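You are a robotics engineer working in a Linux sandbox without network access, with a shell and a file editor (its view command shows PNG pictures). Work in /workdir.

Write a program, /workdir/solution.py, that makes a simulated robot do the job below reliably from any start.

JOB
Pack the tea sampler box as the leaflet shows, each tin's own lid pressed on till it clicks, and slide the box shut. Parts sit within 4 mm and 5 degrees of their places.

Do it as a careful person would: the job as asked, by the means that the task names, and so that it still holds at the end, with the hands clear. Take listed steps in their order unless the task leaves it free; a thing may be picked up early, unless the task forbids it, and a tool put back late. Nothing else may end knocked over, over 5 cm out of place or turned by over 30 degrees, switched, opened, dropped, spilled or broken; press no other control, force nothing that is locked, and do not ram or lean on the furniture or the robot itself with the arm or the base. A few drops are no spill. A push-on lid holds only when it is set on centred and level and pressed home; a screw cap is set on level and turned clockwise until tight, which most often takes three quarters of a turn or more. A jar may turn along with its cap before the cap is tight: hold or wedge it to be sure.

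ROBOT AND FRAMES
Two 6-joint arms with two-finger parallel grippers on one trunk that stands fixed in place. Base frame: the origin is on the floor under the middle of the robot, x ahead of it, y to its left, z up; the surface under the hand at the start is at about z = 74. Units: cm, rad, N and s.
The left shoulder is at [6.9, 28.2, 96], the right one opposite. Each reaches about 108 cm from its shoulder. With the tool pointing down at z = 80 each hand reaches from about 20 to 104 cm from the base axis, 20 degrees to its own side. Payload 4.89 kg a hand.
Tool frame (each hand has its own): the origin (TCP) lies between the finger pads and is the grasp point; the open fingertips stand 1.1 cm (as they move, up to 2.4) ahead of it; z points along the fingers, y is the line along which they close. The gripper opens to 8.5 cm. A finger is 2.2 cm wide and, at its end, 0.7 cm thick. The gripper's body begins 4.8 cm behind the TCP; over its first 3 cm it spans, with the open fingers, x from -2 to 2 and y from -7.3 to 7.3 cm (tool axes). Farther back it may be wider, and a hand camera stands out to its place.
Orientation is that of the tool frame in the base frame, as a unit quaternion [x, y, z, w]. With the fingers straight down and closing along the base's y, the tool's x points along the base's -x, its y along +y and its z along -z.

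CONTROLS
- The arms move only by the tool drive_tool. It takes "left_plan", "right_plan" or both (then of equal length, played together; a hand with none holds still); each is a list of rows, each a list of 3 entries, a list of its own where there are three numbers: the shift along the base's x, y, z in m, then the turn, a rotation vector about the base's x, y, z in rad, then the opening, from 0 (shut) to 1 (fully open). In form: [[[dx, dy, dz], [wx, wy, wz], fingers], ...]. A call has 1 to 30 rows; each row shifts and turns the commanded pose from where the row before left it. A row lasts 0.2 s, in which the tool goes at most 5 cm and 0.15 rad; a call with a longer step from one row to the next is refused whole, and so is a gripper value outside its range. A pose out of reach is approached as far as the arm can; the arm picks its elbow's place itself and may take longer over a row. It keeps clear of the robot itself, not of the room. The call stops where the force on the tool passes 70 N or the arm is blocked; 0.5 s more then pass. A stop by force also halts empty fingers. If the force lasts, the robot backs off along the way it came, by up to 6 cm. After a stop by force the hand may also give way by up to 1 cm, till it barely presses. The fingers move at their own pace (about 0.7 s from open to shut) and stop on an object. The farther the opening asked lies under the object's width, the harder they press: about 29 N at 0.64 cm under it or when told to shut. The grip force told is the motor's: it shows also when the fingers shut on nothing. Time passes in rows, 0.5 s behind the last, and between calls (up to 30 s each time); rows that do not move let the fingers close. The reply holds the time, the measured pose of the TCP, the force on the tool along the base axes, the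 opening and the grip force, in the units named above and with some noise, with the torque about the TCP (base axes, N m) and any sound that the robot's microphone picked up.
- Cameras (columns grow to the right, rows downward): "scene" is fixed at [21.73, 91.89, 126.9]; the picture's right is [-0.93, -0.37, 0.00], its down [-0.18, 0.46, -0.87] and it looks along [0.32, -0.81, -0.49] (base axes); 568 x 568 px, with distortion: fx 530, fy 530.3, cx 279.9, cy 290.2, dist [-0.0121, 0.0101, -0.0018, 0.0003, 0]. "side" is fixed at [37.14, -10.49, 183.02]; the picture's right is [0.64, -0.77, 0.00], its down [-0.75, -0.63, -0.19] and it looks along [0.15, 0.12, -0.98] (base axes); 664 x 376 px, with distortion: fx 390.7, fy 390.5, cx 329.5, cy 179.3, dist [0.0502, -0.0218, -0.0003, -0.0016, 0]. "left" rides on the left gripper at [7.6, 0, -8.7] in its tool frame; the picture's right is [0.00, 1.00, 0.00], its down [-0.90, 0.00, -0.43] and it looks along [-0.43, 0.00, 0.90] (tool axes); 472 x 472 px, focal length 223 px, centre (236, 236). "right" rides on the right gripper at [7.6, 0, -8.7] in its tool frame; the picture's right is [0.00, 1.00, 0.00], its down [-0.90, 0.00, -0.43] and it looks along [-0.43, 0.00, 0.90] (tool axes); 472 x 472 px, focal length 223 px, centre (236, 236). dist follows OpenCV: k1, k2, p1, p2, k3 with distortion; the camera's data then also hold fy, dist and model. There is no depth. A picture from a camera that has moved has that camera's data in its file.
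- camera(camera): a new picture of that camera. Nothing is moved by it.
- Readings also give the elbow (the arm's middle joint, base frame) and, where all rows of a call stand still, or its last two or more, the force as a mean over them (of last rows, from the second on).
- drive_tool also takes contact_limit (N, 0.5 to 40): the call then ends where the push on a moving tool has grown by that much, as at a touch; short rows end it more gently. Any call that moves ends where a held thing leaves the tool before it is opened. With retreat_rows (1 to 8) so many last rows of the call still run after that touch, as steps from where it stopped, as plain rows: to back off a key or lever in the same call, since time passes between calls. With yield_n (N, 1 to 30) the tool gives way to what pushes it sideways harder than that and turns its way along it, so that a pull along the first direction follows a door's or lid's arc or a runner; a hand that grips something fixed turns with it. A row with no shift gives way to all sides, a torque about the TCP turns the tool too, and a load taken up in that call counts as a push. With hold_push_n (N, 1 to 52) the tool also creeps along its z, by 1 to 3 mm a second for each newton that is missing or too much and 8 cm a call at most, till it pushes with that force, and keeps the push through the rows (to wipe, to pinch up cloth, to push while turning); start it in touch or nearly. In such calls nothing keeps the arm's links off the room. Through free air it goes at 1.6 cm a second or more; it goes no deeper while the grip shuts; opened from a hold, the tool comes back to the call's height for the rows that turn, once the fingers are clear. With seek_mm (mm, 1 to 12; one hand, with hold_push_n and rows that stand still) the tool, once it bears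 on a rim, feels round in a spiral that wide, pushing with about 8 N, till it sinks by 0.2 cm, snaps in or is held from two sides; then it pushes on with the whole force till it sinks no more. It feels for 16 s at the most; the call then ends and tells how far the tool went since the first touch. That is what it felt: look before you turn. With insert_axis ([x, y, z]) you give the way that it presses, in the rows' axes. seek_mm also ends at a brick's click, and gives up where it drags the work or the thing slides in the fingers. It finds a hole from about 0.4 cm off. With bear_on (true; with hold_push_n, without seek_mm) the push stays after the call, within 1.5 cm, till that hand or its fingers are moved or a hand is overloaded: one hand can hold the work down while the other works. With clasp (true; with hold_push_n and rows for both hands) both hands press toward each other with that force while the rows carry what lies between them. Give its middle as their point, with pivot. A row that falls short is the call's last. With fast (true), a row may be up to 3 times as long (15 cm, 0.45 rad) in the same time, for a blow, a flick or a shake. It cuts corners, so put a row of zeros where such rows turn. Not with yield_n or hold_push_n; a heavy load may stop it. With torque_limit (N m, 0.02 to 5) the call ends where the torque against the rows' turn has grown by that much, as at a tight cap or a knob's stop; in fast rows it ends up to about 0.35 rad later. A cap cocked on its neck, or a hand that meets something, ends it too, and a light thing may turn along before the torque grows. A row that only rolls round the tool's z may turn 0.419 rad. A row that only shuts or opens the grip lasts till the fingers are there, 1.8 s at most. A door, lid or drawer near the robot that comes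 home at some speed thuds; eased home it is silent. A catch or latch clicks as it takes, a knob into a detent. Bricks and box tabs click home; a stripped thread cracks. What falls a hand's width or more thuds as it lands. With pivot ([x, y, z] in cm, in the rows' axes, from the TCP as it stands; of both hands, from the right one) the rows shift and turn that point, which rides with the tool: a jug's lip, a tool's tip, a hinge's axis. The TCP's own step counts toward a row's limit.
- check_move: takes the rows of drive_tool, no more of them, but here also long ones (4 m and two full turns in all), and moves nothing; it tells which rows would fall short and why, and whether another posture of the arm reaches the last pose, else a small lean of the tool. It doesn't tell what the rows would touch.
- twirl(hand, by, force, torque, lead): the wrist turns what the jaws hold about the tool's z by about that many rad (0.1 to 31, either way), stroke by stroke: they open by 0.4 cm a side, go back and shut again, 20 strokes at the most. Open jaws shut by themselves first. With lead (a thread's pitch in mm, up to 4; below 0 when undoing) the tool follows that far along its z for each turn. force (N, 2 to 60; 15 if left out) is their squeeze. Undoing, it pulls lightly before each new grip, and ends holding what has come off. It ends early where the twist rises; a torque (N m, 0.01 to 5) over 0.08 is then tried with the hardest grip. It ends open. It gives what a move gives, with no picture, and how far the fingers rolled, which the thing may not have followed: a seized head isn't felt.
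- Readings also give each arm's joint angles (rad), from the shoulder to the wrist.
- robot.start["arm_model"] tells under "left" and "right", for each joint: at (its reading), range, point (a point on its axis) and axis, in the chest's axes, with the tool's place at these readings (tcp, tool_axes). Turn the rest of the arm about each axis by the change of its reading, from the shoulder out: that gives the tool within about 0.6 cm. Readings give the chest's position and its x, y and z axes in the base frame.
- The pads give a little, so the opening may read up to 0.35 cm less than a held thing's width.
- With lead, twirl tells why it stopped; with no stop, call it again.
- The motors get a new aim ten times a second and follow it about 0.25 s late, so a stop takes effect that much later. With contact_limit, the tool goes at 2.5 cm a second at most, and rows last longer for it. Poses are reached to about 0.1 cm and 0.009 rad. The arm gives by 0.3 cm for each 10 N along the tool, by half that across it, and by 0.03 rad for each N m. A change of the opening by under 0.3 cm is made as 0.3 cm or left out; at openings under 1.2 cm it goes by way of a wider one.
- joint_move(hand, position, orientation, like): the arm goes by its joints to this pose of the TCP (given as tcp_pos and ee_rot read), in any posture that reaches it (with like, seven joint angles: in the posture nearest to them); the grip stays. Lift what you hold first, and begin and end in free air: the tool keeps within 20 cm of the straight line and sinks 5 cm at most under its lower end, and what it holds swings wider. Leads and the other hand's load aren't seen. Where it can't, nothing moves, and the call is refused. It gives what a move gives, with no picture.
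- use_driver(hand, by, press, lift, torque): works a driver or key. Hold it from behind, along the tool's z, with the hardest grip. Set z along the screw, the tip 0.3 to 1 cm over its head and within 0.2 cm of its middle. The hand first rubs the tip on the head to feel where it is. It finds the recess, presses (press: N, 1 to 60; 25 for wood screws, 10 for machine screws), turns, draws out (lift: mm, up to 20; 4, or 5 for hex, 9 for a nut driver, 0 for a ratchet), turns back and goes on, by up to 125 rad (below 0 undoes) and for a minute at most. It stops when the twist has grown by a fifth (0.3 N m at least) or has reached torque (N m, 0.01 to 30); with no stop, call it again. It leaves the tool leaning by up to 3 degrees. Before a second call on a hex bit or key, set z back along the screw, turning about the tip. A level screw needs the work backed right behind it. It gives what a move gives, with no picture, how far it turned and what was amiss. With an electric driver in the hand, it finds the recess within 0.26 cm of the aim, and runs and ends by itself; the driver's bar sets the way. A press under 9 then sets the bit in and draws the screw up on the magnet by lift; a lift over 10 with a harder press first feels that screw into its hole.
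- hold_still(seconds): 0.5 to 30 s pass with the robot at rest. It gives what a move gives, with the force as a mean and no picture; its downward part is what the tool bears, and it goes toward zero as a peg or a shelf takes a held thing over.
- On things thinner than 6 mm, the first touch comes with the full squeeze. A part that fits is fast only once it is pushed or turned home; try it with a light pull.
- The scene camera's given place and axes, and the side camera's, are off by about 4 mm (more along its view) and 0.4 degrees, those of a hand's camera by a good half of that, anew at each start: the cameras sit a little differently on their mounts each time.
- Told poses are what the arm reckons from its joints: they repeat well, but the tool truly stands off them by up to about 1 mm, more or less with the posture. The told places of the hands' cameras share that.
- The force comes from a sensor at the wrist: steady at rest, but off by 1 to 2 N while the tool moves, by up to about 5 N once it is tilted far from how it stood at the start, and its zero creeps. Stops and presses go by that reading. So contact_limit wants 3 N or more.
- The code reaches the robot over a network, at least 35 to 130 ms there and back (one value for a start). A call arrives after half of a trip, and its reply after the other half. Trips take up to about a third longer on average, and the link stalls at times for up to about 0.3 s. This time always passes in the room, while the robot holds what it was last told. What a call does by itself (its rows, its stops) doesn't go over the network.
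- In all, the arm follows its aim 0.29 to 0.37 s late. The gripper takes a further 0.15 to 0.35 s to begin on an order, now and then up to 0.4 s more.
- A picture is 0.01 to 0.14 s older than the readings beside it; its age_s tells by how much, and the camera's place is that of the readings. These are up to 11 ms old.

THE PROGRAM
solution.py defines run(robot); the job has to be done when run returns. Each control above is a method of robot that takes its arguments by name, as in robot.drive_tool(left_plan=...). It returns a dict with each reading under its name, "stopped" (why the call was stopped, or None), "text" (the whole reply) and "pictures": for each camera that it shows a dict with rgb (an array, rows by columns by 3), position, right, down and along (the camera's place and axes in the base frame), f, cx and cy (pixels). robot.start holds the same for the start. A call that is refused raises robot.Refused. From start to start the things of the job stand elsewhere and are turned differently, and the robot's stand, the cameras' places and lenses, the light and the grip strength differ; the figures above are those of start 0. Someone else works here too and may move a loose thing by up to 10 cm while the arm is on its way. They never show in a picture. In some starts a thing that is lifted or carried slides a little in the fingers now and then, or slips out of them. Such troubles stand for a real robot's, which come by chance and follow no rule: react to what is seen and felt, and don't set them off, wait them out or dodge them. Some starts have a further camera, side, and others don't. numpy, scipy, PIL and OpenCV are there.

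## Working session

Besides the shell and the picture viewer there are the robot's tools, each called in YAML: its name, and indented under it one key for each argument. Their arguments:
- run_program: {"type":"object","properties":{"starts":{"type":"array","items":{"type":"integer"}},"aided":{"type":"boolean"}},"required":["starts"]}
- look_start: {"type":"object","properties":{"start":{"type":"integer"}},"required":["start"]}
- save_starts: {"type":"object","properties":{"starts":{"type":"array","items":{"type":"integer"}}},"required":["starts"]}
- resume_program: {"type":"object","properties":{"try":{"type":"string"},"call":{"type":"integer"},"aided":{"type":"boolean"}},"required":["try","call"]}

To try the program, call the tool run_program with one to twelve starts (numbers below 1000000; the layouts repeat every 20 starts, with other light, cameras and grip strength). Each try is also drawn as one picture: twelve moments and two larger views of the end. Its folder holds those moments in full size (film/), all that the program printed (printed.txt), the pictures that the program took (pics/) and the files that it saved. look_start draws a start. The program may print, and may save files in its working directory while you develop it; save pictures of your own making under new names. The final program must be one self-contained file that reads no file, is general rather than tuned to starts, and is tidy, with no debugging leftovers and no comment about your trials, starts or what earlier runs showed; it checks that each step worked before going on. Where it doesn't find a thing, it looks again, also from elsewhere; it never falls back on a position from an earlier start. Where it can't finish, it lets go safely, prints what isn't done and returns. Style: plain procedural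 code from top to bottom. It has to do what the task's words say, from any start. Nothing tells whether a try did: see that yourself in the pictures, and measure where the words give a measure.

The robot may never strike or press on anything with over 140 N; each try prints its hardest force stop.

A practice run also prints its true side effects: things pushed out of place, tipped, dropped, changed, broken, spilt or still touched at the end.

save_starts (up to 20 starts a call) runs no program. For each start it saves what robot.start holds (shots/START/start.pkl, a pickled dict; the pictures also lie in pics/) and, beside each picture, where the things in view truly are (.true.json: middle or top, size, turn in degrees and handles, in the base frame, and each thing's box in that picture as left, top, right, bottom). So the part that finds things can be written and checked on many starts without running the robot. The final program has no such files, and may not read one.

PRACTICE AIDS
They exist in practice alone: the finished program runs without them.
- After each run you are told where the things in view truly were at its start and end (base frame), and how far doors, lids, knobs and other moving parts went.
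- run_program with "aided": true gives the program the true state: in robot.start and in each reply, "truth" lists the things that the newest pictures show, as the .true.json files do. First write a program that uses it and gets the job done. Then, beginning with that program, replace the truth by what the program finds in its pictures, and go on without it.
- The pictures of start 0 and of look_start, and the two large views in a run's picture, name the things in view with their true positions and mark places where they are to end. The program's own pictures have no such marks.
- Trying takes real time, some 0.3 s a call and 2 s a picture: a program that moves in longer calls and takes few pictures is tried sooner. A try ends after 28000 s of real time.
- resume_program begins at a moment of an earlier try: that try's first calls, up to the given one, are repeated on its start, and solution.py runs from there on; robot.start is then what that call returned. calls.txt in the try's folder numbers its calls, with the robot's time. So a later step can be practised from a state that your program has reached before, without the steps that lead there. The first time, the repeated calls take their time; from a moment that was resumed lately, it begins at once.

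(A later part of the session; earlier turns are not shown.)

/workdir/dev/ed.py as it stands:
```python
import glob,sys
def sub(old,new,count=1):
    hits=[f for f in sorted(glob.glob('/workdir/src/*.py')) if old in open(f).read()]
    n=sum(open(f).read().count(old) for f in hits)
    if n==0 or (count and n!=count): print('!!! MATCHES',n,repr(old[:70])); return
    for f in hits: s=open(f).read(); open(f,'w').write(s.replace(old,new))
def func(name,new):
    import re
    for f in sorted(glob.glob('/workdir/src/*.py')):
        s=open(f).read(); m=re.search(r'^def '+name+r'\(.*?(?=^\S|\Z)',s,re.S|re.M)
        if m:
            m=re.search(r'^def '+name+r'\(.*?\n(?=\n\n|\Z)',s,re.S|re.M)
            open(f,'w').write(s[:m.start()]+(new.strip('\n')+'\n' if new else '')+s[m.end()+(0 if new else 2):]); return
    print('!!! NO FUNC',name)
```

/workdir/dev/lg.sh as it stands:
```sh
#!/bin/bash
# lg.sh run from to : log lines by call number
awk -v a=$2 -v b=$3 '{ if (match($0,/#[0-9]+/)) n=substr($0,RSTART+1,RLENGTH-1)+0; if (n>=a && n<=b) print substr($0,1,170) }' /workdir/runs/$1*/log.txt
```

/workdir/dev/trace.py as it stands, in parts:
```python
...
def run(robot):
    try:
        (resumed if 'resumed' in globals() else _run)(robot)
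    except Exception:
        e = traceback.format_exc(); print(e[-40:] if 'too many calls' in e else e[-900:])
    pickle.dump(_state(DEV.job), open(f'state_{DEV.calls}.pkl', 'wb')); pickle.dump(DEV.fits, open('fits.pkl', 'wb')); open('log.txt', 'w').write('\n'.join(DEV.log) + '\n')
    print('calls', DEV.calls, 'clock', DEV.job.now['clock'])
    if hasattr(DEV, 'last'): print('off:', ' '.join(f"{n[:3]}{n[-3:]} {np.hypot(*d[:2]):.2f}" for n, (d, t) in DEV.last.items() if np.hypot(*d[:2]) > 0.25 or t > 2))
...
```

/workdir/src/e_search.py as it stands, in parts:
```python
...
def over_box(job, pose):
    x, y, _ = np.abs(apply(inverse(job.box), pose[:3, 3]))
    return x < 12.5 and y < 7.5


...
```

run_program:
  starts: [47,48,50,57,61,51]
  aided: true

```text
start 47: the program ran to its end; ended at 630 s after 434 calls; force stops 0; side effects: none; picture: runs/019_start47/film.png
truly, at the start (base frame, cm): sampler box middle [57.0, 0.1, 77.1], turned -73.0 degrees; long divider middle [43.4, -23.1, 76.4], turned -88.0 degrees; short divider middle [31.4, -23.4, 76.4], turned -88.0 degrees; short divider middle [35.4, -23.3, 76.4], turned -88.0 degrees; short divider middle [39.4, -23.2, 76.4], turned -88.0 degrees; rooibos tin middle [57.2, 23.8, 75.9], turned 67.0 degrees; mint tin middle [70.5, 19.7, 75.9], turned -165.0 degrees; hibiscus tin middle [33.4, 22.8, 75.9], turned 88.0 degrees; blue pea tin middle [49.2, 33.3, 75.9], turned -150.0 degrees; fennel tin middle [45.1, 22.2, 75.9], turned 9.0 degrees; cacao tin middle [64.1, 33.8, 75.9], turned 12.0 degrees; caddy scoop middle [61.0, -20.9, 74.9], turned -123.0 degrees; sliding lid middle [35.7, 5.3, 74.9], turned -104.0 degrees; rooibos lid middle [45.5, 45.9, 74.6], turned -100.0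 degrees; mint lid middle [29.6, 37.4, 74.6], turned -15.0 degrees; hibiscus lid middle [33.4, 29.4, 74.6], turned -96.0 degrees
truly, at the end (base frame, cm): sampler box middle [56.7, 0.3, 77.1], turned -78.0 degrees; long divider middle [56.4, 1.9, 76.4], turned -78.0 degrees; short divider middle [58.1, -5.9, 76.4], turned -168.0 degrees; short divider middle [56.8, -0.2, 76.4], turned -168.0 degrees; short divider middle [55.7, 5.5, 76.4], turned -168.0 degrees; rooibos tin middle [57.8, 8.8, 76.5], turned 120.0 degrees; mint tin middle [59.1, 3.3, 76.5], turned -153.0 degrees; hibiscus tin middle [60.3, -2.4, 76.5], turned 100.0 degrees; blue pea tin middle [52.3, 7.7, 76.5], turned 177.0 degrees; fennel tin middle [53.4, 2.0, 76.5], turned 21.0 degrees; cacao tin middle [54.6, -3.6, 76.5], turned 22.0 degrees; caddy scoop middle [61.0, -20.9, 74.9], turned -123.0 degrees; sliding lid middle [35.7, 5.3, 74.9], turned -104.0 degrees; rooibos lid middle [57.8, 8.8, 78.2], turned -45.0 degrees; mint lid middle [29.6, 37.4, 74.6], turned -15.0 degrees; hibiscus lid middle [33.4, 29.4, 74.6], turned -96.0 degrees
Trying again: the fingers missed the mint cap.
~~~~~~^^^^^^^
  File "solution.py", line 1637, in run
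    pack(job, name)
    ~~~~^^^^^^^^^^^
  File "solution.py", line 1726, in g
    try: out = f(job, *a, **k)
               ~^^^^^^^^^^^^^^
  File "solution.py", line 1593, in pack
    relocate(job, name)
    ~~~~~~~~^^^^^^^^^^^
  File "solution.py", line 1726, in g
    try: out = f(job, *a, **k)
               ~^^^^^^^^^^^^^^
  File "solution.py", line 1108, in relocate
    best = max(best, find_askew(job, views, name, place), key=itemgetter(0))
                     ~~~~~~~~~~^^^^^^^^^^^^^^^^^^^^^^^^^
  File "solution.py", line 1726, in g
    try: out = f(job, *a, **k)
               ~^^^^^^^^^^^^^^
  File "solution.py", line 1076, in find_askew
    poses += [job.box @ part.seats[0]] * over_box(job, place)
             ~~~~~~~~~~~~~~~~~~~~~~~~~~^~~~~~~~~~~~~~~~~~~~~~
TypeError: can't multiply sequence by non-int of type 'numpy.bool'

calls 434 clock 629.7
off:

start 48: the program ran to its end; ended at 778 s after 485 calls; force stops 0; side effects: none; picture: runs/019_start48/film.png
truly, at the start (base frame, cm): sampler box middle [61.9, -11.0, 77.1], turned 72.0 degrees; long divider middle [47.9, -32.2, 76.4], turned -95.0 degrees; short divider middle [35.9, -31.1, 76.4], turned -95.0 degrees; short divider middle [39.9, -31.4, 76.4], turned -95.0 degrees; short divider middle [43.9, -31.8, 76.4], turned -95.0 degrees; rooibos tin middle [34.1, 24.5, 75.9], turned -138.0 degrees; mint tin middle [77.3, 26.9, 75.9], turned 78.0 degrees; hibiscus tin middle [67.7, 21.7, 75.9], turned 34.0 degrees; blue pea tin middle [64.6, 8.4, 75.9], turned 160.0 degrees; fennel tin middle [58.2, 16.0, 75.9], turned -87.0 degrees; cacao tin middle [49.0, 38.3, 75.9], turned -65.0 degrees; caddy scoop middle [60.2, -28.0, 74.9], turned 85.0 degrees; sliding lid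 middle [40.9, -5.3, 74.9], turned -85.0 degrees; rooibos lid middle [69.4, 33.3, 74.6], turned -94.0 degrees; mint lid middle [58.6, 33.0, 74.6], turned -87.0 degrees; hibiscus lid middle [39.1, 40.1, 74.6], turned -133.0 degrees
truly, at the end (base frame, cm): sampler box middle [61.7, -11.6, 77.1], turned 72.0 degrees; long divider middle [61.2, -13.3, 76.4], turned 72.0 degrees; short divider middle [63.7, -5.6, 76.4], turned -18.0 degrees; short divider middle [61.8, -11.1, 76.4], turned -18.0 degrees; short divider middle [60.0, -16.7, 76.4], turned -18.0 degrees; rooibos tin middle [56.4, -18.6, 76.5], turned -112.0 degrees; mint tin middle [58.4, -13.0, 76.5], turned 62.0 degrees; hibiscus tin middle [60.2, -7.4, 76.5], turned 9.0 degrees; blue pea tin middle [62.0, -20.4, 76.5], turned 98.0 degrees; fennel tin middle [63.9, -14.9, 76.5], turned -100.0 degrees; cacao tin middle [65.7, -9.3, 76.5], turned -81.0 degrees; caddy scoop middle [64.7, -2.7, 75.5], turned 74.0 degrees; sliding lid middle [61.8, -11.4, 80.1], turned 72.0 degrees; rooibos lid middle [56.4, -18.6, 78.2], turned -78.0 degrees; mint lid middle [58.4, -13.0, 78.2], turned -105.0 degrees; hibiscus lid middle [60.2, -7.4, 78.2], turned -150.0 degrees
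The box is packed and shut.
calls 485 clock 778.2
off:

start 50: the program ran to its end; ended at 164 s after 110 calls; force stops 0; side effects: none; picture: runs/019_start50/film.png
truly, at the start (base frame, cm): sampler box middle [61.7, 3.1, 77.1], turned 88.0 degrees; long divider middle [60.6, -21.4, 76.4], turned -106.0 degrees; short divider middle [49.1, -18.0, 76.4], turned -106.0 degrees; short divider middle [52.9, -19.1, 76.4], turned -106.0 degrees; short divider middle [56.8, -20.2, 76.4], turned -106.0 degrees; rooibos tin middle [64.1, 41.8, 75.9], turned 73.0 degrees; mint tin middle [75.2, 27.0, 75.9], turned 165.0 degrees; hibiscus tin middle [76.4, 35.0, 75.9], turned -151.0 degrees; blue pea tin middle [76.0, 8.1, 75.9], turned -87.0 degrees; fennel tin middle [59.6, 51.8, 75.9], turned 138.0 degrees; cacao tin middle [72.3, 43.2, 75.9], turned -110.0 degrees; caddy scoop middle [44.4, -33.4, 74.9], turned -52.0 degrees; sliding lid middle [45.4, 4.0, 74.9], turned -90.0 degrees; rooibos lid middle [58.5, 21.7, 74.6], turned 53.0 degrees; mint lid middle [46.2, 22.6, 74.6], turned 93.0 degrees; hibiscus lid middle [52.5, 30.5, 74.6], turned 166.0 degrees
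truly, at the end (base frame, cm): sampler box middle [61.7, 3.1, 77.1], turned 88.0 degrees; long divider middle [77.7, -5.6, 74.2], turned 78.0 degrees; short divider middle [49.1, -18.0, 76.4], turned -106.0 degrees; short divider middle [52.9, -19.1, 76.4], turned -106.0 degrees; short divider middle [56.8, -20.2, 76.4], turned -106.0 degrees; rooibos tin middle [64.1, 41.8, 75.9], turned 73.0 degrees; mint tin middle [75.2, 27.0, 75.9], turned 165.0 degrees; hibiscus tin middle [76.4, 35.0, 75.9], turned -151.0 degrees; blue pea tin middle [76.0, 8.1, 75.9], turned -87.0 degrees; fennel tin middle [59.6, 51.8, 75.9], turned 138.0 degrees; cacao tin middle [72.3, 43.2, 75.9], turned -110.0 degrees; caddy scoop middle [44.4, -33.4, 74.9], turned -52.0 degrees; sliding lid middle [45.4, 4.0, 74.9], turned -90.0 degrees; rooibos lid middle [58.5, 21.7, 74.6], turned 53.0 degrees; mint lid middle [46.2, 22.6, 74.6], turned 93.0 degrees; hibiscus lid middle [52.5, 30.5, 74.6], turned 166.0 degrees
Trying again: the long divider slipped out of the fingers.
~~~~~~^^^^^^^
  File "solution.py", line 1637, in run
    pack(job, name)
    ~~~~^^^^^^^^^^^
  File "solution.py", line 1726, in g
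    try: out = f(job, *a, **k)
               ~^^^^^^^^^^^^^^
  File "solution.py", line 1593, in pack
    relocate(job, name)
    ~~~~~~~~^^^^^^^^^^^
  File "solution.py", line 1726, in g
    try: out = f(job, *a, **k)
               ~^^^^^^^^^^^^^^
  File "solution.py", line 1108, in relocate
    best = max(best, find_askew(job, views, name, place), key=itemgetter(0))
                     ~~~~~~~~~~^^^^^^^^^^^^^^^^^^^^^^^^^
  File "solution.py", line 1726, in g
    try: out = f(job, *a, **k)
               ~^^^^^^^^^^^^^^
  File "solution.py", line 1076, in find_askew
    poses += [job.box @ part.seats[0]] * over_box(job, place)
             ~~~~~~~~~~~~~~~~~~~~~~~~~~^~~~~~~~~~~~~~~~~~~~~~
TypeError: can't multiply sequence by non-int of type 'numpy.bool'

calls 110 clock 163.5

start 57: the program ran to its end; ended at 342 s after 230 calls; force stops 0; side effects: none; picture: runs/019_start57/film.png
truly, at the start (base frame, cm): sampler box middle [61.4, 5.9, 77.1], turned -89.0 degrees; long divider middle [47.8, -31.9, 76.4], turned -95.0 degrees; short divider middle [35.9, -30.7, 76.4], turned -95.0 degrees; short divider middle [39.9, -31.1, 76.4], turned -95.0 degrees; short divider middle [43.8, -31.4, 76.4], turned -95.0 degrees; rooibos tin middle [45.8, 42.7, 75.9], turned 165.0 degrees; mint tin middle [36.9, 30.7, 75.9], turned 37.0 degrees; hibiscus tin middle [66.7, 45.8, 75.9], turned 147.0 degrees; blue pea tin middle [54.5, 32.7, 75.9], turned -110.0 degrees; fennel tin middle [55.4, 24.8, 75.9], turned 175.0 degrees; cacao tin middle [47.3, 24.8, 75.9], turned 54.0 degrees; caddy scoop middle [48.9, -18.7, 74.9], turned -74.0 degrees; sliding lid middle [39.4, 3.5, 74.9], turned -23.0 degrees; rooibos lid middle [57.3, 44.0, 74.6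], turned 107.0 degrees; mint lid middle [37.0, 21.9, 74.6], turned 109.0 degrees; hibiscus lid middle [30.0, 50.7, 74.6], turned 79.0 degrees
truly, at the end (base frame, cm): sampler box middle [61.4, 5.9, 77.1], turned -89.0 degrees; long divider middle [61.4, 7.5, 76.4], turned -89.0 degrees; short divider middle [61.5, -0.4, 76.4], turned -179.0 degrees; short divider middle [61.4, 5.4, 76.4], turned -178.0 degrees; short divider middle [61.3, 11.2, 76.4], turned -179.0 degrees; rooibos tin middle [64.2, 14.1, 76.5], turned -149.0 degrees; mint tin middle [36.9, 30.7, 75.9], turned 37.0 degrees; hibiscus tin middle [66.7, 45.8, 75.9], turned 147.0 degrees; blue pea tin middle [48.6, 38.1, 75.9], turned -109.0 degrees; fennel tin middle [55.4, 24.8, 75.9], turned 175.0 degrees; cacao tin middle [47.3, 24.8, 75.9], turned 54.0 degrees; caddy scoop middle [48.9, -18.7, 74.9], turned -74.0 degrees; sliding lid middle [39.4, 3.5, 74.9], turned -23.0 degrees; rooibos lid middle [57.3, 44.0, 74.6], turned 107.0 degrees; mint lid middle [37.0, 21.9, 74.6], turned 109.0 degrees; hibiscus lid middle [30.0, 50.7, 74.6], turned 79.0 degrees
Trying again: the fingers missed the blue pea tin.
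~~~~~~^^^^^^^
  File "solution.py", line 1637, in run
    pack(job, name)
    ~~~~^^^^^^^^^^^
  File "solution.py", line 1726, in g
    try: out = f(job, *a, **k)
               ~^^^^^^^^^^^^^^
  File "solution.py", line 1593, in pack
    relocate(job, name)
    ~~~~~~~~^^^^^^^^^^^
  File "solution.py", line 1726, in g
    try: out = f(job, *a, **k)
               ~^^^^^^^^^^^^^^
  File "solution.py", line 1108, in relocate
    best = max(best, find_askew(job, views, name, place), key=itemgetter(0))
                     ~~~~~~~~~~^^^^^^^^^^^^^^^^^^^^^^^^^
  File "solution.py", line 1726, in g
    try: out = f(job, *a, **k)
               ~^^^^^^^^^^^^^^
  File "solution.py", line 1076, in find_askew
    poses += [job.box @ part.seats[0]] * over_box(job, place)
             ~~~~~~~~~~~~~~~~~~~~~~~~~~^~~~~~~~~~~~~~~~~~~~~~
TypeError: can't multiply sequence by non-int of type 'numpy.bool'

calls 230 clock 341.8
off:

start 61: the program ran to its end; ended at 762 s after 467 calls; force stops 0; side effects: none; picture: runs/019_start61/film.png
truly, at the start (base frame, cm): sampler box middle [73.3, -10.3, 77.1], turned -14.0 degrees; long divider middle [66.0, -30.6, 76.4], turned -75.0 degrees; short divider middle [54.4, -33.6, 76.4], turned -75.0 degrees; short divider middle [58.3, -32.6, 76.4], turned -75.0 degrees; short divider middle [62.1, -31.5, 76.4], turned -75.0 degrees; rooibos tin middle [78.6, 4.5, 75.9], turned -28.0 degrees; mint tin middle [71.1, 37.4, 75.9], turned 148.0 degrees; hibiscus tin middle [68.6, 5.1, 75.9], turned 153.0 degrees; blue pea tin middle [93.9, 21.8, 75.9], turned 131.0 degrees; fennel tin middle [61.7, 26.0, 75.9], turned -144.0 degrees; cacao tin middle [83.5, 16.7, 75.9], turned -36.0 degrees; caddy scoop middle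 [81.0, -29.1, 74.9], turned -94.0 degrees; sliding lid middle [50.3, -8.0, 74.9], turned -85.0 degrees; rooibos lid middle [49.9, 24.6, 74.6], turned 159.0 degrees; mint lid middle [75.9, 23.3, 74.6], turned -90.0 degrees; hibiscus lid middle [46.1, 15.1, 74.6], turned -159.0 degrees
truly, at the end (base frame, cm): sampler box middle [73.1, -10.3, 77.1], turned -73.0 degrees; long divider middle [72.5, -8.7, 76.4], turned -73.0 degrees; short divider middle [74.9, -16.3, 76.4], turned 17.0 degrees; short divider middle [73.2, -10.7, 76.4], turned 17.0 degrees; short divider middle [71.5, -5.2, 76.4], turned 17.0 degrees; rooibos tin middle [73.4, -1.3, 76.5], turned -147.0 degrees; mint tin middle [75.2, -7.0, 76.5], turned 167.0 degrees; hibiscus tin middle [76.9, -12.6, 76.5], turned 80.0 degrees; blue pea tin middle [67.8, -3.3, 76.5], turned -32.0 degrees; fennel tin middle [69.6, -8.9, 76.5], turned -127.0 degrees; cacao tin middle [71.3, -14.4, 76.5], turned -19.0 degrees; caddy scoop middle [81.0, -29.1, 74.9], turned -94.0 degrees; sliding lid middle [50.3, -8.0, 74.9], turned -85.0 degrees; rooibos lid middle [73.4, -1.3, 78.2], turned -145.0 degrees; mint lid middle [75.2, -7.0, 78.2], turned -85.0 degrees; hibiscus lid middle [76.9, -12.6, 78.2], turned -137.0 degrees
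Trying again: the cacao cap slipped out of the fingers.
~~~~~~^^^^^^^
  File "solution.py", line 1637, in run
    pack(job, name)
    ~~~~^^^^^^^^^^^
  File "solution.py", line 1726, in g
    try: out = f(job, *a, **k)
               ~^^^^^^^^^^^^^^
  File "solution.py", line 1593, in pack
    relocate(job, name)
    ~~~~~~~~^^^^^^^^^^^
  File "solution.py", line 1726, in g
    try: out = f(job, *a, **k)
               ~^^^^^^^^^^^^^^
  File "solution.py", line 1108, in relocate
    best = max(best, find_askew(job, views, name, place), key=itemgetter(0))
                     ~~~~~~~~~~^^^^^^^^^^^^^^^^^^^^^^^^^
  File "solution.py", line 1726, in g
    try: out = f(job, *a, **k)
               ~^^^^^^^^^^^^^^
  File "solution.py", line 1076, in find_askew
    poses += [job.box @ part.seats[0]] * over_box(job, place)
             ~~~~~~~~~~~~~~~~~~~~~~~~~~^~~~~~~~~~~~~~~~~~~~~~
TypeError: can't multiply sequence by non-int of type 'numpy.bool'

calls 467 clock 761.9
off: rootin 0.32 roolid 0.32

start 51: the program ran to its end; ended at 846 s after 558 calls; force stops 0; side effects: none; picture: runs/019_start51/film.png
truly, at the start (base frame, cm): sampler box middle [61.8, -6.8, 77.1], turned -88.0 degrees; long divider middle [54.4, -36.4, 76.4], turned -64.0 degrees; short divider middle [43.6, -41.6, 76.4], turned -64.0 degrees; short divider middle [47.2, -39.8, 76.4], turned -64.0 degrees; short divider middle [50.8, -38.1, 76.4], turned -64.0 degrees; rooibos tin middle [73.0, 6.2, 75.9], turned -162.0 degrees; mint tin middle [63.3, 9.9, 75.9], turned -34.0 degrees; hibiscus tin middle [77.7, 29.4, 75.9], turned -57.0 degrees; blue pea tin middle [58.8, 25.1, 75.9], turned -143.0 degrees; fennel tin middle [82.3, 17.2, 75.9], turned 146.0 degrees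; cacao tin middle [67.2, 38.8, 75.9], turned 144.0 degrees; caddy scoop middle [65.9, -26.6, 74.9], turned 100.0 degrees; sliding lid middle [43.4, -14.5, 74.9], turned -88.0 degrees; rooibos lid middle [54.2, 34.0, 74.6], turned 136.0 degrees; mint lid middle [41.5, 37.5, 74.6], turned 149.0 degrees; hibiscus lid middle [37.8, 11.7, 74.6], turned -124.0 degrees
truly, at the end (base frame, cm): sampler box middle [61.9, -6.6, 77.1], turned -88.0 degrees; long divider middle [61.8, -4.9, 76.4], turned -87.0 degrees; short divider middle [62.2, -12.9, 76.4], turned 3.0 degrees; short divider middle [61.9, -7.1, 76.4], turned 3.0 degrees; short divider middle [61.6, -1.3, 76.4], turned 3.0 degrees; rooibos tin middle [64.6, 1.9, 76.5], turned -118.0 degrees; mint tin middle [64.7, -4.2, 76.5], turned 60.0 degrees; hibiscus tin middle [65.0, -10.0, 76.5], turned -55.0 degrees; blue pea tin middle [58.6, 1.4, 76.5], turned 177.0 degrees; fennel tin middle [59.0, -4.2, 76.5], turned 150.0 degrees; cacao tin middle [59.2, -10.2, 76.5], turned 147.0 degrees; caddy scoop middle [44.0, 9.1, 74.9], turned 137.0 degrees; sliding lid middle [43.4, -14.5, 74.9], turned -88.0 degrees; rooibos lid middle [64.6, 1.9, 78.2], turned 178.0 degrees; mint lid middle [64.7, -4.2, 78.2], turned 153.0 degrees; hibiscus lid middle [65.0, -10.0, 78.2], turned -124.0 degrees
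Trying again: the scoop does not go in.
~~~~~~^^^^^^^
  File "solution.py", line 1637, in run
    pack(job, name)
    ~~~~^^^^^^^^^^^
  File "solution.py", line 1726, in g
    try: out = f(job, *a, **k)
               ~^^^^^^^^^^^^^^
  File "solution.py", line 1593, in pack
    relocate(job, name)
    ~~~~~~~~^^^^^^^^^^^
  File "solution.py", line 1726, in g
    try: out = f(job, *a, **k)
               ~^^^^^^^^^^^^^^
  File "solution.py", line 1108, in relocate
    best = max(best, find_askew(job, views, name, place), key=itemgetter(0))
                     ~~~~~~~~~~^^^^^^^^^^^^^^^^^^^^^^^^^
  File "solution.py", line 1726, in g
    try: out = f(job, *a, **k)
               ~^^^^^^^^^^^^^^
  File "solution.py", line 1076, in find_askew
    poses += [job.box @ part.seats[0]] * over_box(job, place)
             ~~~~~~~~~~~~~~~~~~~~~~~~~~^~~~~~~~~~~~~~~~~~~~~~
TypeError: can't multiply sequence by non-int of type 'numpy.bool'

calls 558 clock 846.3
off:
```

```bash
cd /workdir; cat > /tmp/e.py <<'EOF'
exec(open('dev/ed.py').read())
sub("poses += [job.box @ part.seats[0]] * over_box(job, place)","poses += [job.box @ seat for seat in part.seats[:1] if over_box(job, place)]")
EOF
python3 /tmp/e.py; sed -i 's/else e\[-900:\]/else e[-330:]/' dev/trace.py; dev/lg.sh 019_start47 375 392; echo; dev/lg.sh 019_start51 440 510; echo; grep -h "rooibos" runs/019_start61/log.txt | cut -c1-200; grep -h "look_over" runs/019_start61/log.txt runs/019_start48/log.txt
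```

```text
  #376 spot CAP 0.87 [0.49 0.39 0.   0.   0.   0.  ]
  #378 r lim 5.0 box[-41.96 -18.7    4.38] F[ 0.3  0.4 -0.4] w6.31  
  #381 TROUBLE in fetch: the fingers missed the mint cap
#381 t=563 relocate ['mint cap']
#381 t=563 survey []
  box [56.75  0.41 74.  ] -77.6 lost set()

  #441 refind_box FILLED_BOX 1.00 [-0.02 -0.03  0.    0.    0.   -0.03]
  #441 look_over CAP 0.72 [-0.03 -0.07  0.06  0.23  0.35 -0.  ]
  #444 l lim 4.0 box[ 3.6  -2.94  7.36] F[0.1 0.3 1.5] w0.0 row 9 (left hand): TOUCH 
  #445 l lim 35.0 box[ 3.62 -2.87  7.16] F[-5.2  3.5 34.8] w0.0  snap
#446 t=686 pack ['scoop']
  #449 spot SCOOP 0.84 [-0.02  0.1   0.    0.    0.   -0.53]
  #453 r lim 5.0 box[20.9   5.92  3.12] F[0.2 0.  1.2] w0.76  
  #454 r fingers -0.45 -> 0.28 grip 25.3
  #457 measure_grip SCOOP 0.60 [-0.01 -0.03 -0.05 -0.16 -1.47  0.04]
  #457 measure_grip SCOOP 0.92 [ 0.18 -0.09  0.46  0.33 -1.65  0.03]
  #457 refind_box FILLED_BOX 0.86 [-0.05 -0.05  0.    0.    0.    0.1 ]
  #462 r lim 4.0 box[ 8.19 -2.5   3.78] F[0.7 0.2 1.4] w0.28 row 21 (right hand): TOUCH 
  #464 r lim 4.0 box[ 8.05 -2.52  4.23] F[ 0.5 -0.3 -0.2] w0.28  
  #465 r lim 4.0 box[ 8.04 -2.48  3.83] F[ 0.2 -0.2  0.5] w0.28 row 4 (right hand): TOUCH 
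  #467 r lim 4.0 box[ 8.21 -2.37  4.33] F[ 0.2  0.  -0.4] w0.28  
  #468 r lim 4.0 box[ 8.19 -2.28  3.79] F[ 0.  -0.2  0.7] w0.28 row 4 (right hand): TOUCH 
  #470 r lim 4.0 box[ 8.21 -2.71  4.31] F[ 0.6  0.5 -0.1] w0.28  
  #471 r lim 4.0 box[ 8.2  -2.7   3.77] F[0.1 0.8 1. ] w0.28 row 4 (right hand): TOUCH 
  #475 measure_grip SCOOP 0.86 [-0.18  0.    0.17  0.34 -0.51  0.02]
  #475 measure_grip SCOOP 0.71 [-0.07  0.    0.    0.    0.    0.  ]
  #475 refind_box FILLED_BOX 0.83 [-0.03 -0.    0.    0.    0.   -0.  ]
  #477 r lim 4.0 box[ 8.23 -2.61  3.76] F[0.4 0.7 1.6] w0.28 row 20 (right hand): TOUCH 
  #479 r lim 4.0 box[ 8.09 -2.57  4.27] F[ 0.6  0.  -0.1] w0.28  
  #480 r lim 4.0 box[ 8.1  -2.59  3.76] F[0.8 0.1 0.5] w0.28 row 4 (right hand): TOUCH 
  #482 r lim 4.0 box[ 8.22 -2.4   4.18] F[ 0.   0.2 -0.1] w0.28  
  #483 r lim 4.0 box[ 8.19 -2.4   3.77] F[0.2 0.7 0.8] w0.28 row 4 (right hand): TOUCH 
  #485 r lim 4.0 box[ 8.28 -2.77  4.2 ] F[ 0.4  0.6 -0.1] w0.28  
  #486 r lim 4.0 box[ 8.24 -2.77  3.76] F[ 0.8 -0.1  0.8] w0.28 row 4 (right hand): TOUCH 
  #490 measure_grip SCOOP 0.84 [-0.11  0.    0.18  0.34 -0.39  0.01]
  #490 measure_grip SCOOP 0.78 [-0.12  0.    0.    0.    0.   -0.  ]
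  #490 refind_box FILLED_BOX 0.94 [ 0.01 -0.02  0.    0.    0.   -0.02]
  #493 r lim 4.0 box[ 8.18 -2.69  3.76] F[ 0.9 -0.2  1.9] w0.28 row 20 (right hand): TOUCH 
  #495 r lim 4.0 box[ 8.03 -2.7   4.26] F[ 0.6 -0.3 -0.5] w0.28  
  #496 r lim 4.0 box[ 8.03 -2.69  3.79] F[ 0.7 -0.3  1. ] w0.28 row 4 (right hand): TOUCH 
  #498 r lim 4.0 box[ 8.22 -2.59  4.2 ] F[-0.1 -0.1 -0.4] w0.28  
  #499 r lim 4.0 box[ 8.22 -2.58  3.78] F[0.5 0.2 0.9] w0.28 row 4 (right hand): TOUCH 
  #501 r lim 4.0 box[ 8.22 -2.87  4.27] F[ 0.2  0.4 -0.4] w0.28  
  #502 r lim 4.0 box[ 8.21 -2.89  3.77] F[0.9 0.1 0.7] w0.28 row 4 (right hand): TOUCH 
  #503 TROUBLE in put_in: the scoop does not go in
  #505 r lim 4.0 box[-17.49 -14.36   3.16] F[0.4 0.2 1.5] w0.28 row 5 (right hand): TOUCH 
#507 t=779 relocate ['scoop']
#507 t=779 survey []
  box [61.84 -6.59 74.03] -87.5 lost set()

#163 t=258 pack ['rooibos tin']
  kind rooibos tin {'rooi': 0.25, 'blue': 2.67, 'mint': 2.48, 'fenn': 2.01, 'hibi': 1.59, 'caca': 1.42} 1.0
  #180 TRUE rooibos tin (0.03 0.12 z2.5 t0)
#283 t=468 pack ['rooibos cap']
  kind rooibos cap {'rooi': 0.38, 'blue': 1.69, 'mint': 1.14, 'fenn': 0.88, 'hibi': 0.75, 'caca': 0.44} 1.0
  #302 TRUE rooibos lid (0.12 0.09 z4.4 t0)
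  #312 TRUE rooibos lid (0.12 0.09 z4.2 t0)
  #352 TRUE rooibos tin (-0.29 0.11 z2.5 t0); rooibos lid (-0.29 0.11 z4.2 t0); mint lid (-0.02 0.14 z4.4 t0)
  #91 look_over LONG 1.00 [ 0.   -0.06  0.01 -0.04  0.15 -0.  ]
  #114 look_over SHORT 0.96 [ 0.    0.04  0.05 -0.05  0.14 -0.01]
  #139 look_over SHORT 0.90 [-0.    0.02 -0.05 -0.15  0.25  0.04]
  #163 look_over SHORT 0.95 [ 0.    0.04  0.02 -0.1   0.28  0.08]
  #183 look_over TIN 1.00 [ 0.04  0.    0.   -0.04 -0.    0.  ]
  #203 look_over TIN 0.97 [ 0.01 -0.1   0.04 -0.11  0.18  0.  ]
  #223 look_over TIN 0.99 [ 0.05 -0.01  0.04 -0.07  0.05 -0.  ]
  #243 look_over TIN 0.99 [-0.01  0.03  0.04  0.03  0.11  0.  ]
  #262 look_over TIN 1.00 [ 0.01  0.    0.03  0.09  0.12 -0.  ]
  #283 look_over TIN 1.00 [ 0.02 -0.02  0.01 -0.09  0.05  0.  ]
  #305 look_over CAP 0.71 [ 0.01  0.04  0.02 -0.32 -0.41 -0.  ]
  #331 look_over CAP 0.67 [-0.04 -0.13  0.05 -0.25  0.25 -0.  ]
  #355 look_over CAP 0.86 [ 0.09  0.01  0.04 -0.23  0.6   0.  ]
  #380 look_over CAP 0.80 [-0.05  0.05  0.05 -0.29  0.47 -0.  ]
  #405 look_over CAP 0.73 [ 0.01 -0.    0.08  0.43  0.44  0.  ]
  #77 look_over LONG 0.94 [-0.    0.01  0.09 -0.09  0.67 -0.02]
  #100 look_over SHORT 0.91 [ 0.   -0.    0.03 -0.01 -0.13  0.05]
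  #127 look_over SHORT 0.90 [-0.    0.04  0.02 -0.02 -0.16 -0.23]
  #150 look_over SHORT 0.88 [ 0.   -0.01 -0.04  0.04 -0.16 -0.08]
  #171 look_over TIN 0.99 [ 0.09 -0.09 -0.05  0.23  0.37 -0.  ]
  #190 look_over TIN 0.99 [ 0.02 -0.06 -0.11 -0.15 -0.21  0.  ]
  #210 look_over TIN 0.97 [ 0.1   0.04 -0.06  0.15  0.23  0.  ]
  #229 look_over TIN 0.96 [ 0.13  0.01 -0.05 -0.12  0.15  0.  ]
  #247 look_over TIN 1.00 [ 0.05 -0.03 -0.1   0.03  0.29  0.  ]
  #267 look_over TIN 1.00 [ 0.07  0.01 -0.06  0.09  0.25  0.  ]
  #289 look_over CAP 0.68 [-0.05  0.01  0.16 -0.53 -0.15 -0.  ]
  #320 look_over CAP 0.82 [ 0.01 -0.07  0.05 -0.38 -0.18 -0.  ]
  #347 look_over CAP 0.77 [ 0.14  0.08  0.07  0.35  0.45 -0.  ]
  #372 look_over CAP 0.84 [ 0.16  0.05  0.07 -0.38  0.39 -0.  ]
  #400 look_over CAP 0.71 [ 0.07  0.09  0.07  0.27  0.37 -0.  ]
  #424 look_over CAP 0.84 [ 0.08  0.05  0.09  0.25  0.56 -0.  ]
  #448 look_over SCOOP 0.85 [ 0.08  0.13 -0.02 -0.18  0.03  2.1 ]
  #484 look_over SLIDER 0.83 [-0.1  -0.02  0.15  0.18  1.06 -0.04]
```

```bash
cd /workdir; grep -H "look_over SCOOP" runs/01*/log.txt | cut -c6-; dev/lg.sh 019_start61 336 356; dev/lg.sh 019_start48 429 448
```

```text
013_start2/log.txt:  #379 look_over SCOOP 0.85 [ 0.13  0.    0.03 -0.13 -0.27  2.68]
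016_start0/log.txt:  #449 look_over SCOOP 0.91 [ 0.06  0.01 -0.01  0.2   0.25 -0.42]
016_start1/log.txt:  #658 look_over SCOOP 0.75 [-0.06  0.14 -0.06  0.13 -0.25  1.33]
016_start3/log.txt:  #392 look_over SCOOP 0.94 [-0.02  0.01  0.04 -0.02  0.28 -0.12]
016_start4/log.txt:  #398 look_over SCOOP 0.78 [-0.04 -0.01 -0.07  0.23  0.    0.43]
017_start61/log.txt:  #621 look_over SCOOP 0.81 [0.08 0.09 0.   0.   0.   2.19]
019_start48/log.txt:  #448 look_over SCOOP 0.85 [ 0.08  0.13 -0.02 -0.18  0.03  2.1 ]
#336 t=552 pack ['mint cap']
  #338 spot CAP 0.96 [-0.06 -0.15  0.    0.    0.    0.  ]
  #340 l lim 5.0 box[-31.3   12.69   2.36] F[ 0.2  0.2 -0.1] w6.32  
  #341 l fingers 4.05 -> 4.84 grip 29.6
  #344 measure_grip CAP 1.00 [ 0.06 -0.01  0.02  0.11  0.93 -0.  ]
  #344 measure_grip CAP 0.98 [ 0.09  0.    0.   -0.    0.    0.  ]
  kind mint cap {'rooi': 1.24, 'blue': 1.1, 'mint': 0.05, 'fenn': 1.13, 'hibi': 1.63, 'caca': 0.91} 1.0
  #344 refind_box FILLED_BOX 1.00 [ 0.    0.04  0.    0.    0.   -0.02]
  #346 l lim 4.0 box[-2.45  2.84  7.09] F[ 0.9 -0.1 -0.1] w4.76  
  #347 l lim 4.0 box[-2.41  2.91  6.55] F[2.2 0.5 2.8] w4.76  
  #352 TRUE rooibos tin (-0.29 0.11 z2.5 t0); rooibos lid (-0.29 0.11 z4.2 t0); mint lid (-0.02 0.14 z4.4 t0)
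  #355 refind_box FILLED_BOX 1.00 [ 0.01 -0.04  0.    0.    0.    0.  ]
  #355 look_over CAP 0.86 [ 0.09  0.01  0.04 -0.23  0.6   0.  ]
#429 t=671 pack ['scoop']
  #432 spot SCOOP 0.96 [ 0.04 -0.03  0.    0.    0.    0.35]
  #434 r lim 5.0 box[-17.16  -6.32   3.05] F[-0.3 -0.4  0.8] w0.82  
  #435 r fingers -0.45 -> 0.27 grip 27.0
  #438 measure_grip SCOOP 0.80 [-0.07 -0.02  0.11 -0.14 -0.2   0.01]
  #438 measure_grip SCOOP 0.69 [-0.05  0.    0.    0.   -0.    0.  ]
  #438 refind_box FILLED_BOX 0.97 [ 0.06 -0.01  0.    0.    0.    0.13]
  #440 r lim 4.0 box[ 8.12 -2.6   3.69] F[-0.2  0.5  0.7] w0.27  
  #445 TRUE blue pea tin (-0.08 -0.10 z2.5 t0); caddy scoop (0.19 -0.10 z1.5 t0 y2); rooibos lid (-0.19 -0.05 z4.2 t0)
  #448 refind_box FILLED_BOX 0.96 [-0.3 -0.   0.   0.   0.  -0.5]
  #448 look_over SCOOP 0.85 [ 0.08  0.13 -0.02 -0.18  0.03  2.1 ]
#448 t=703 make_room_for_lid []
#448 t=703 pack ['sliding lid']
```

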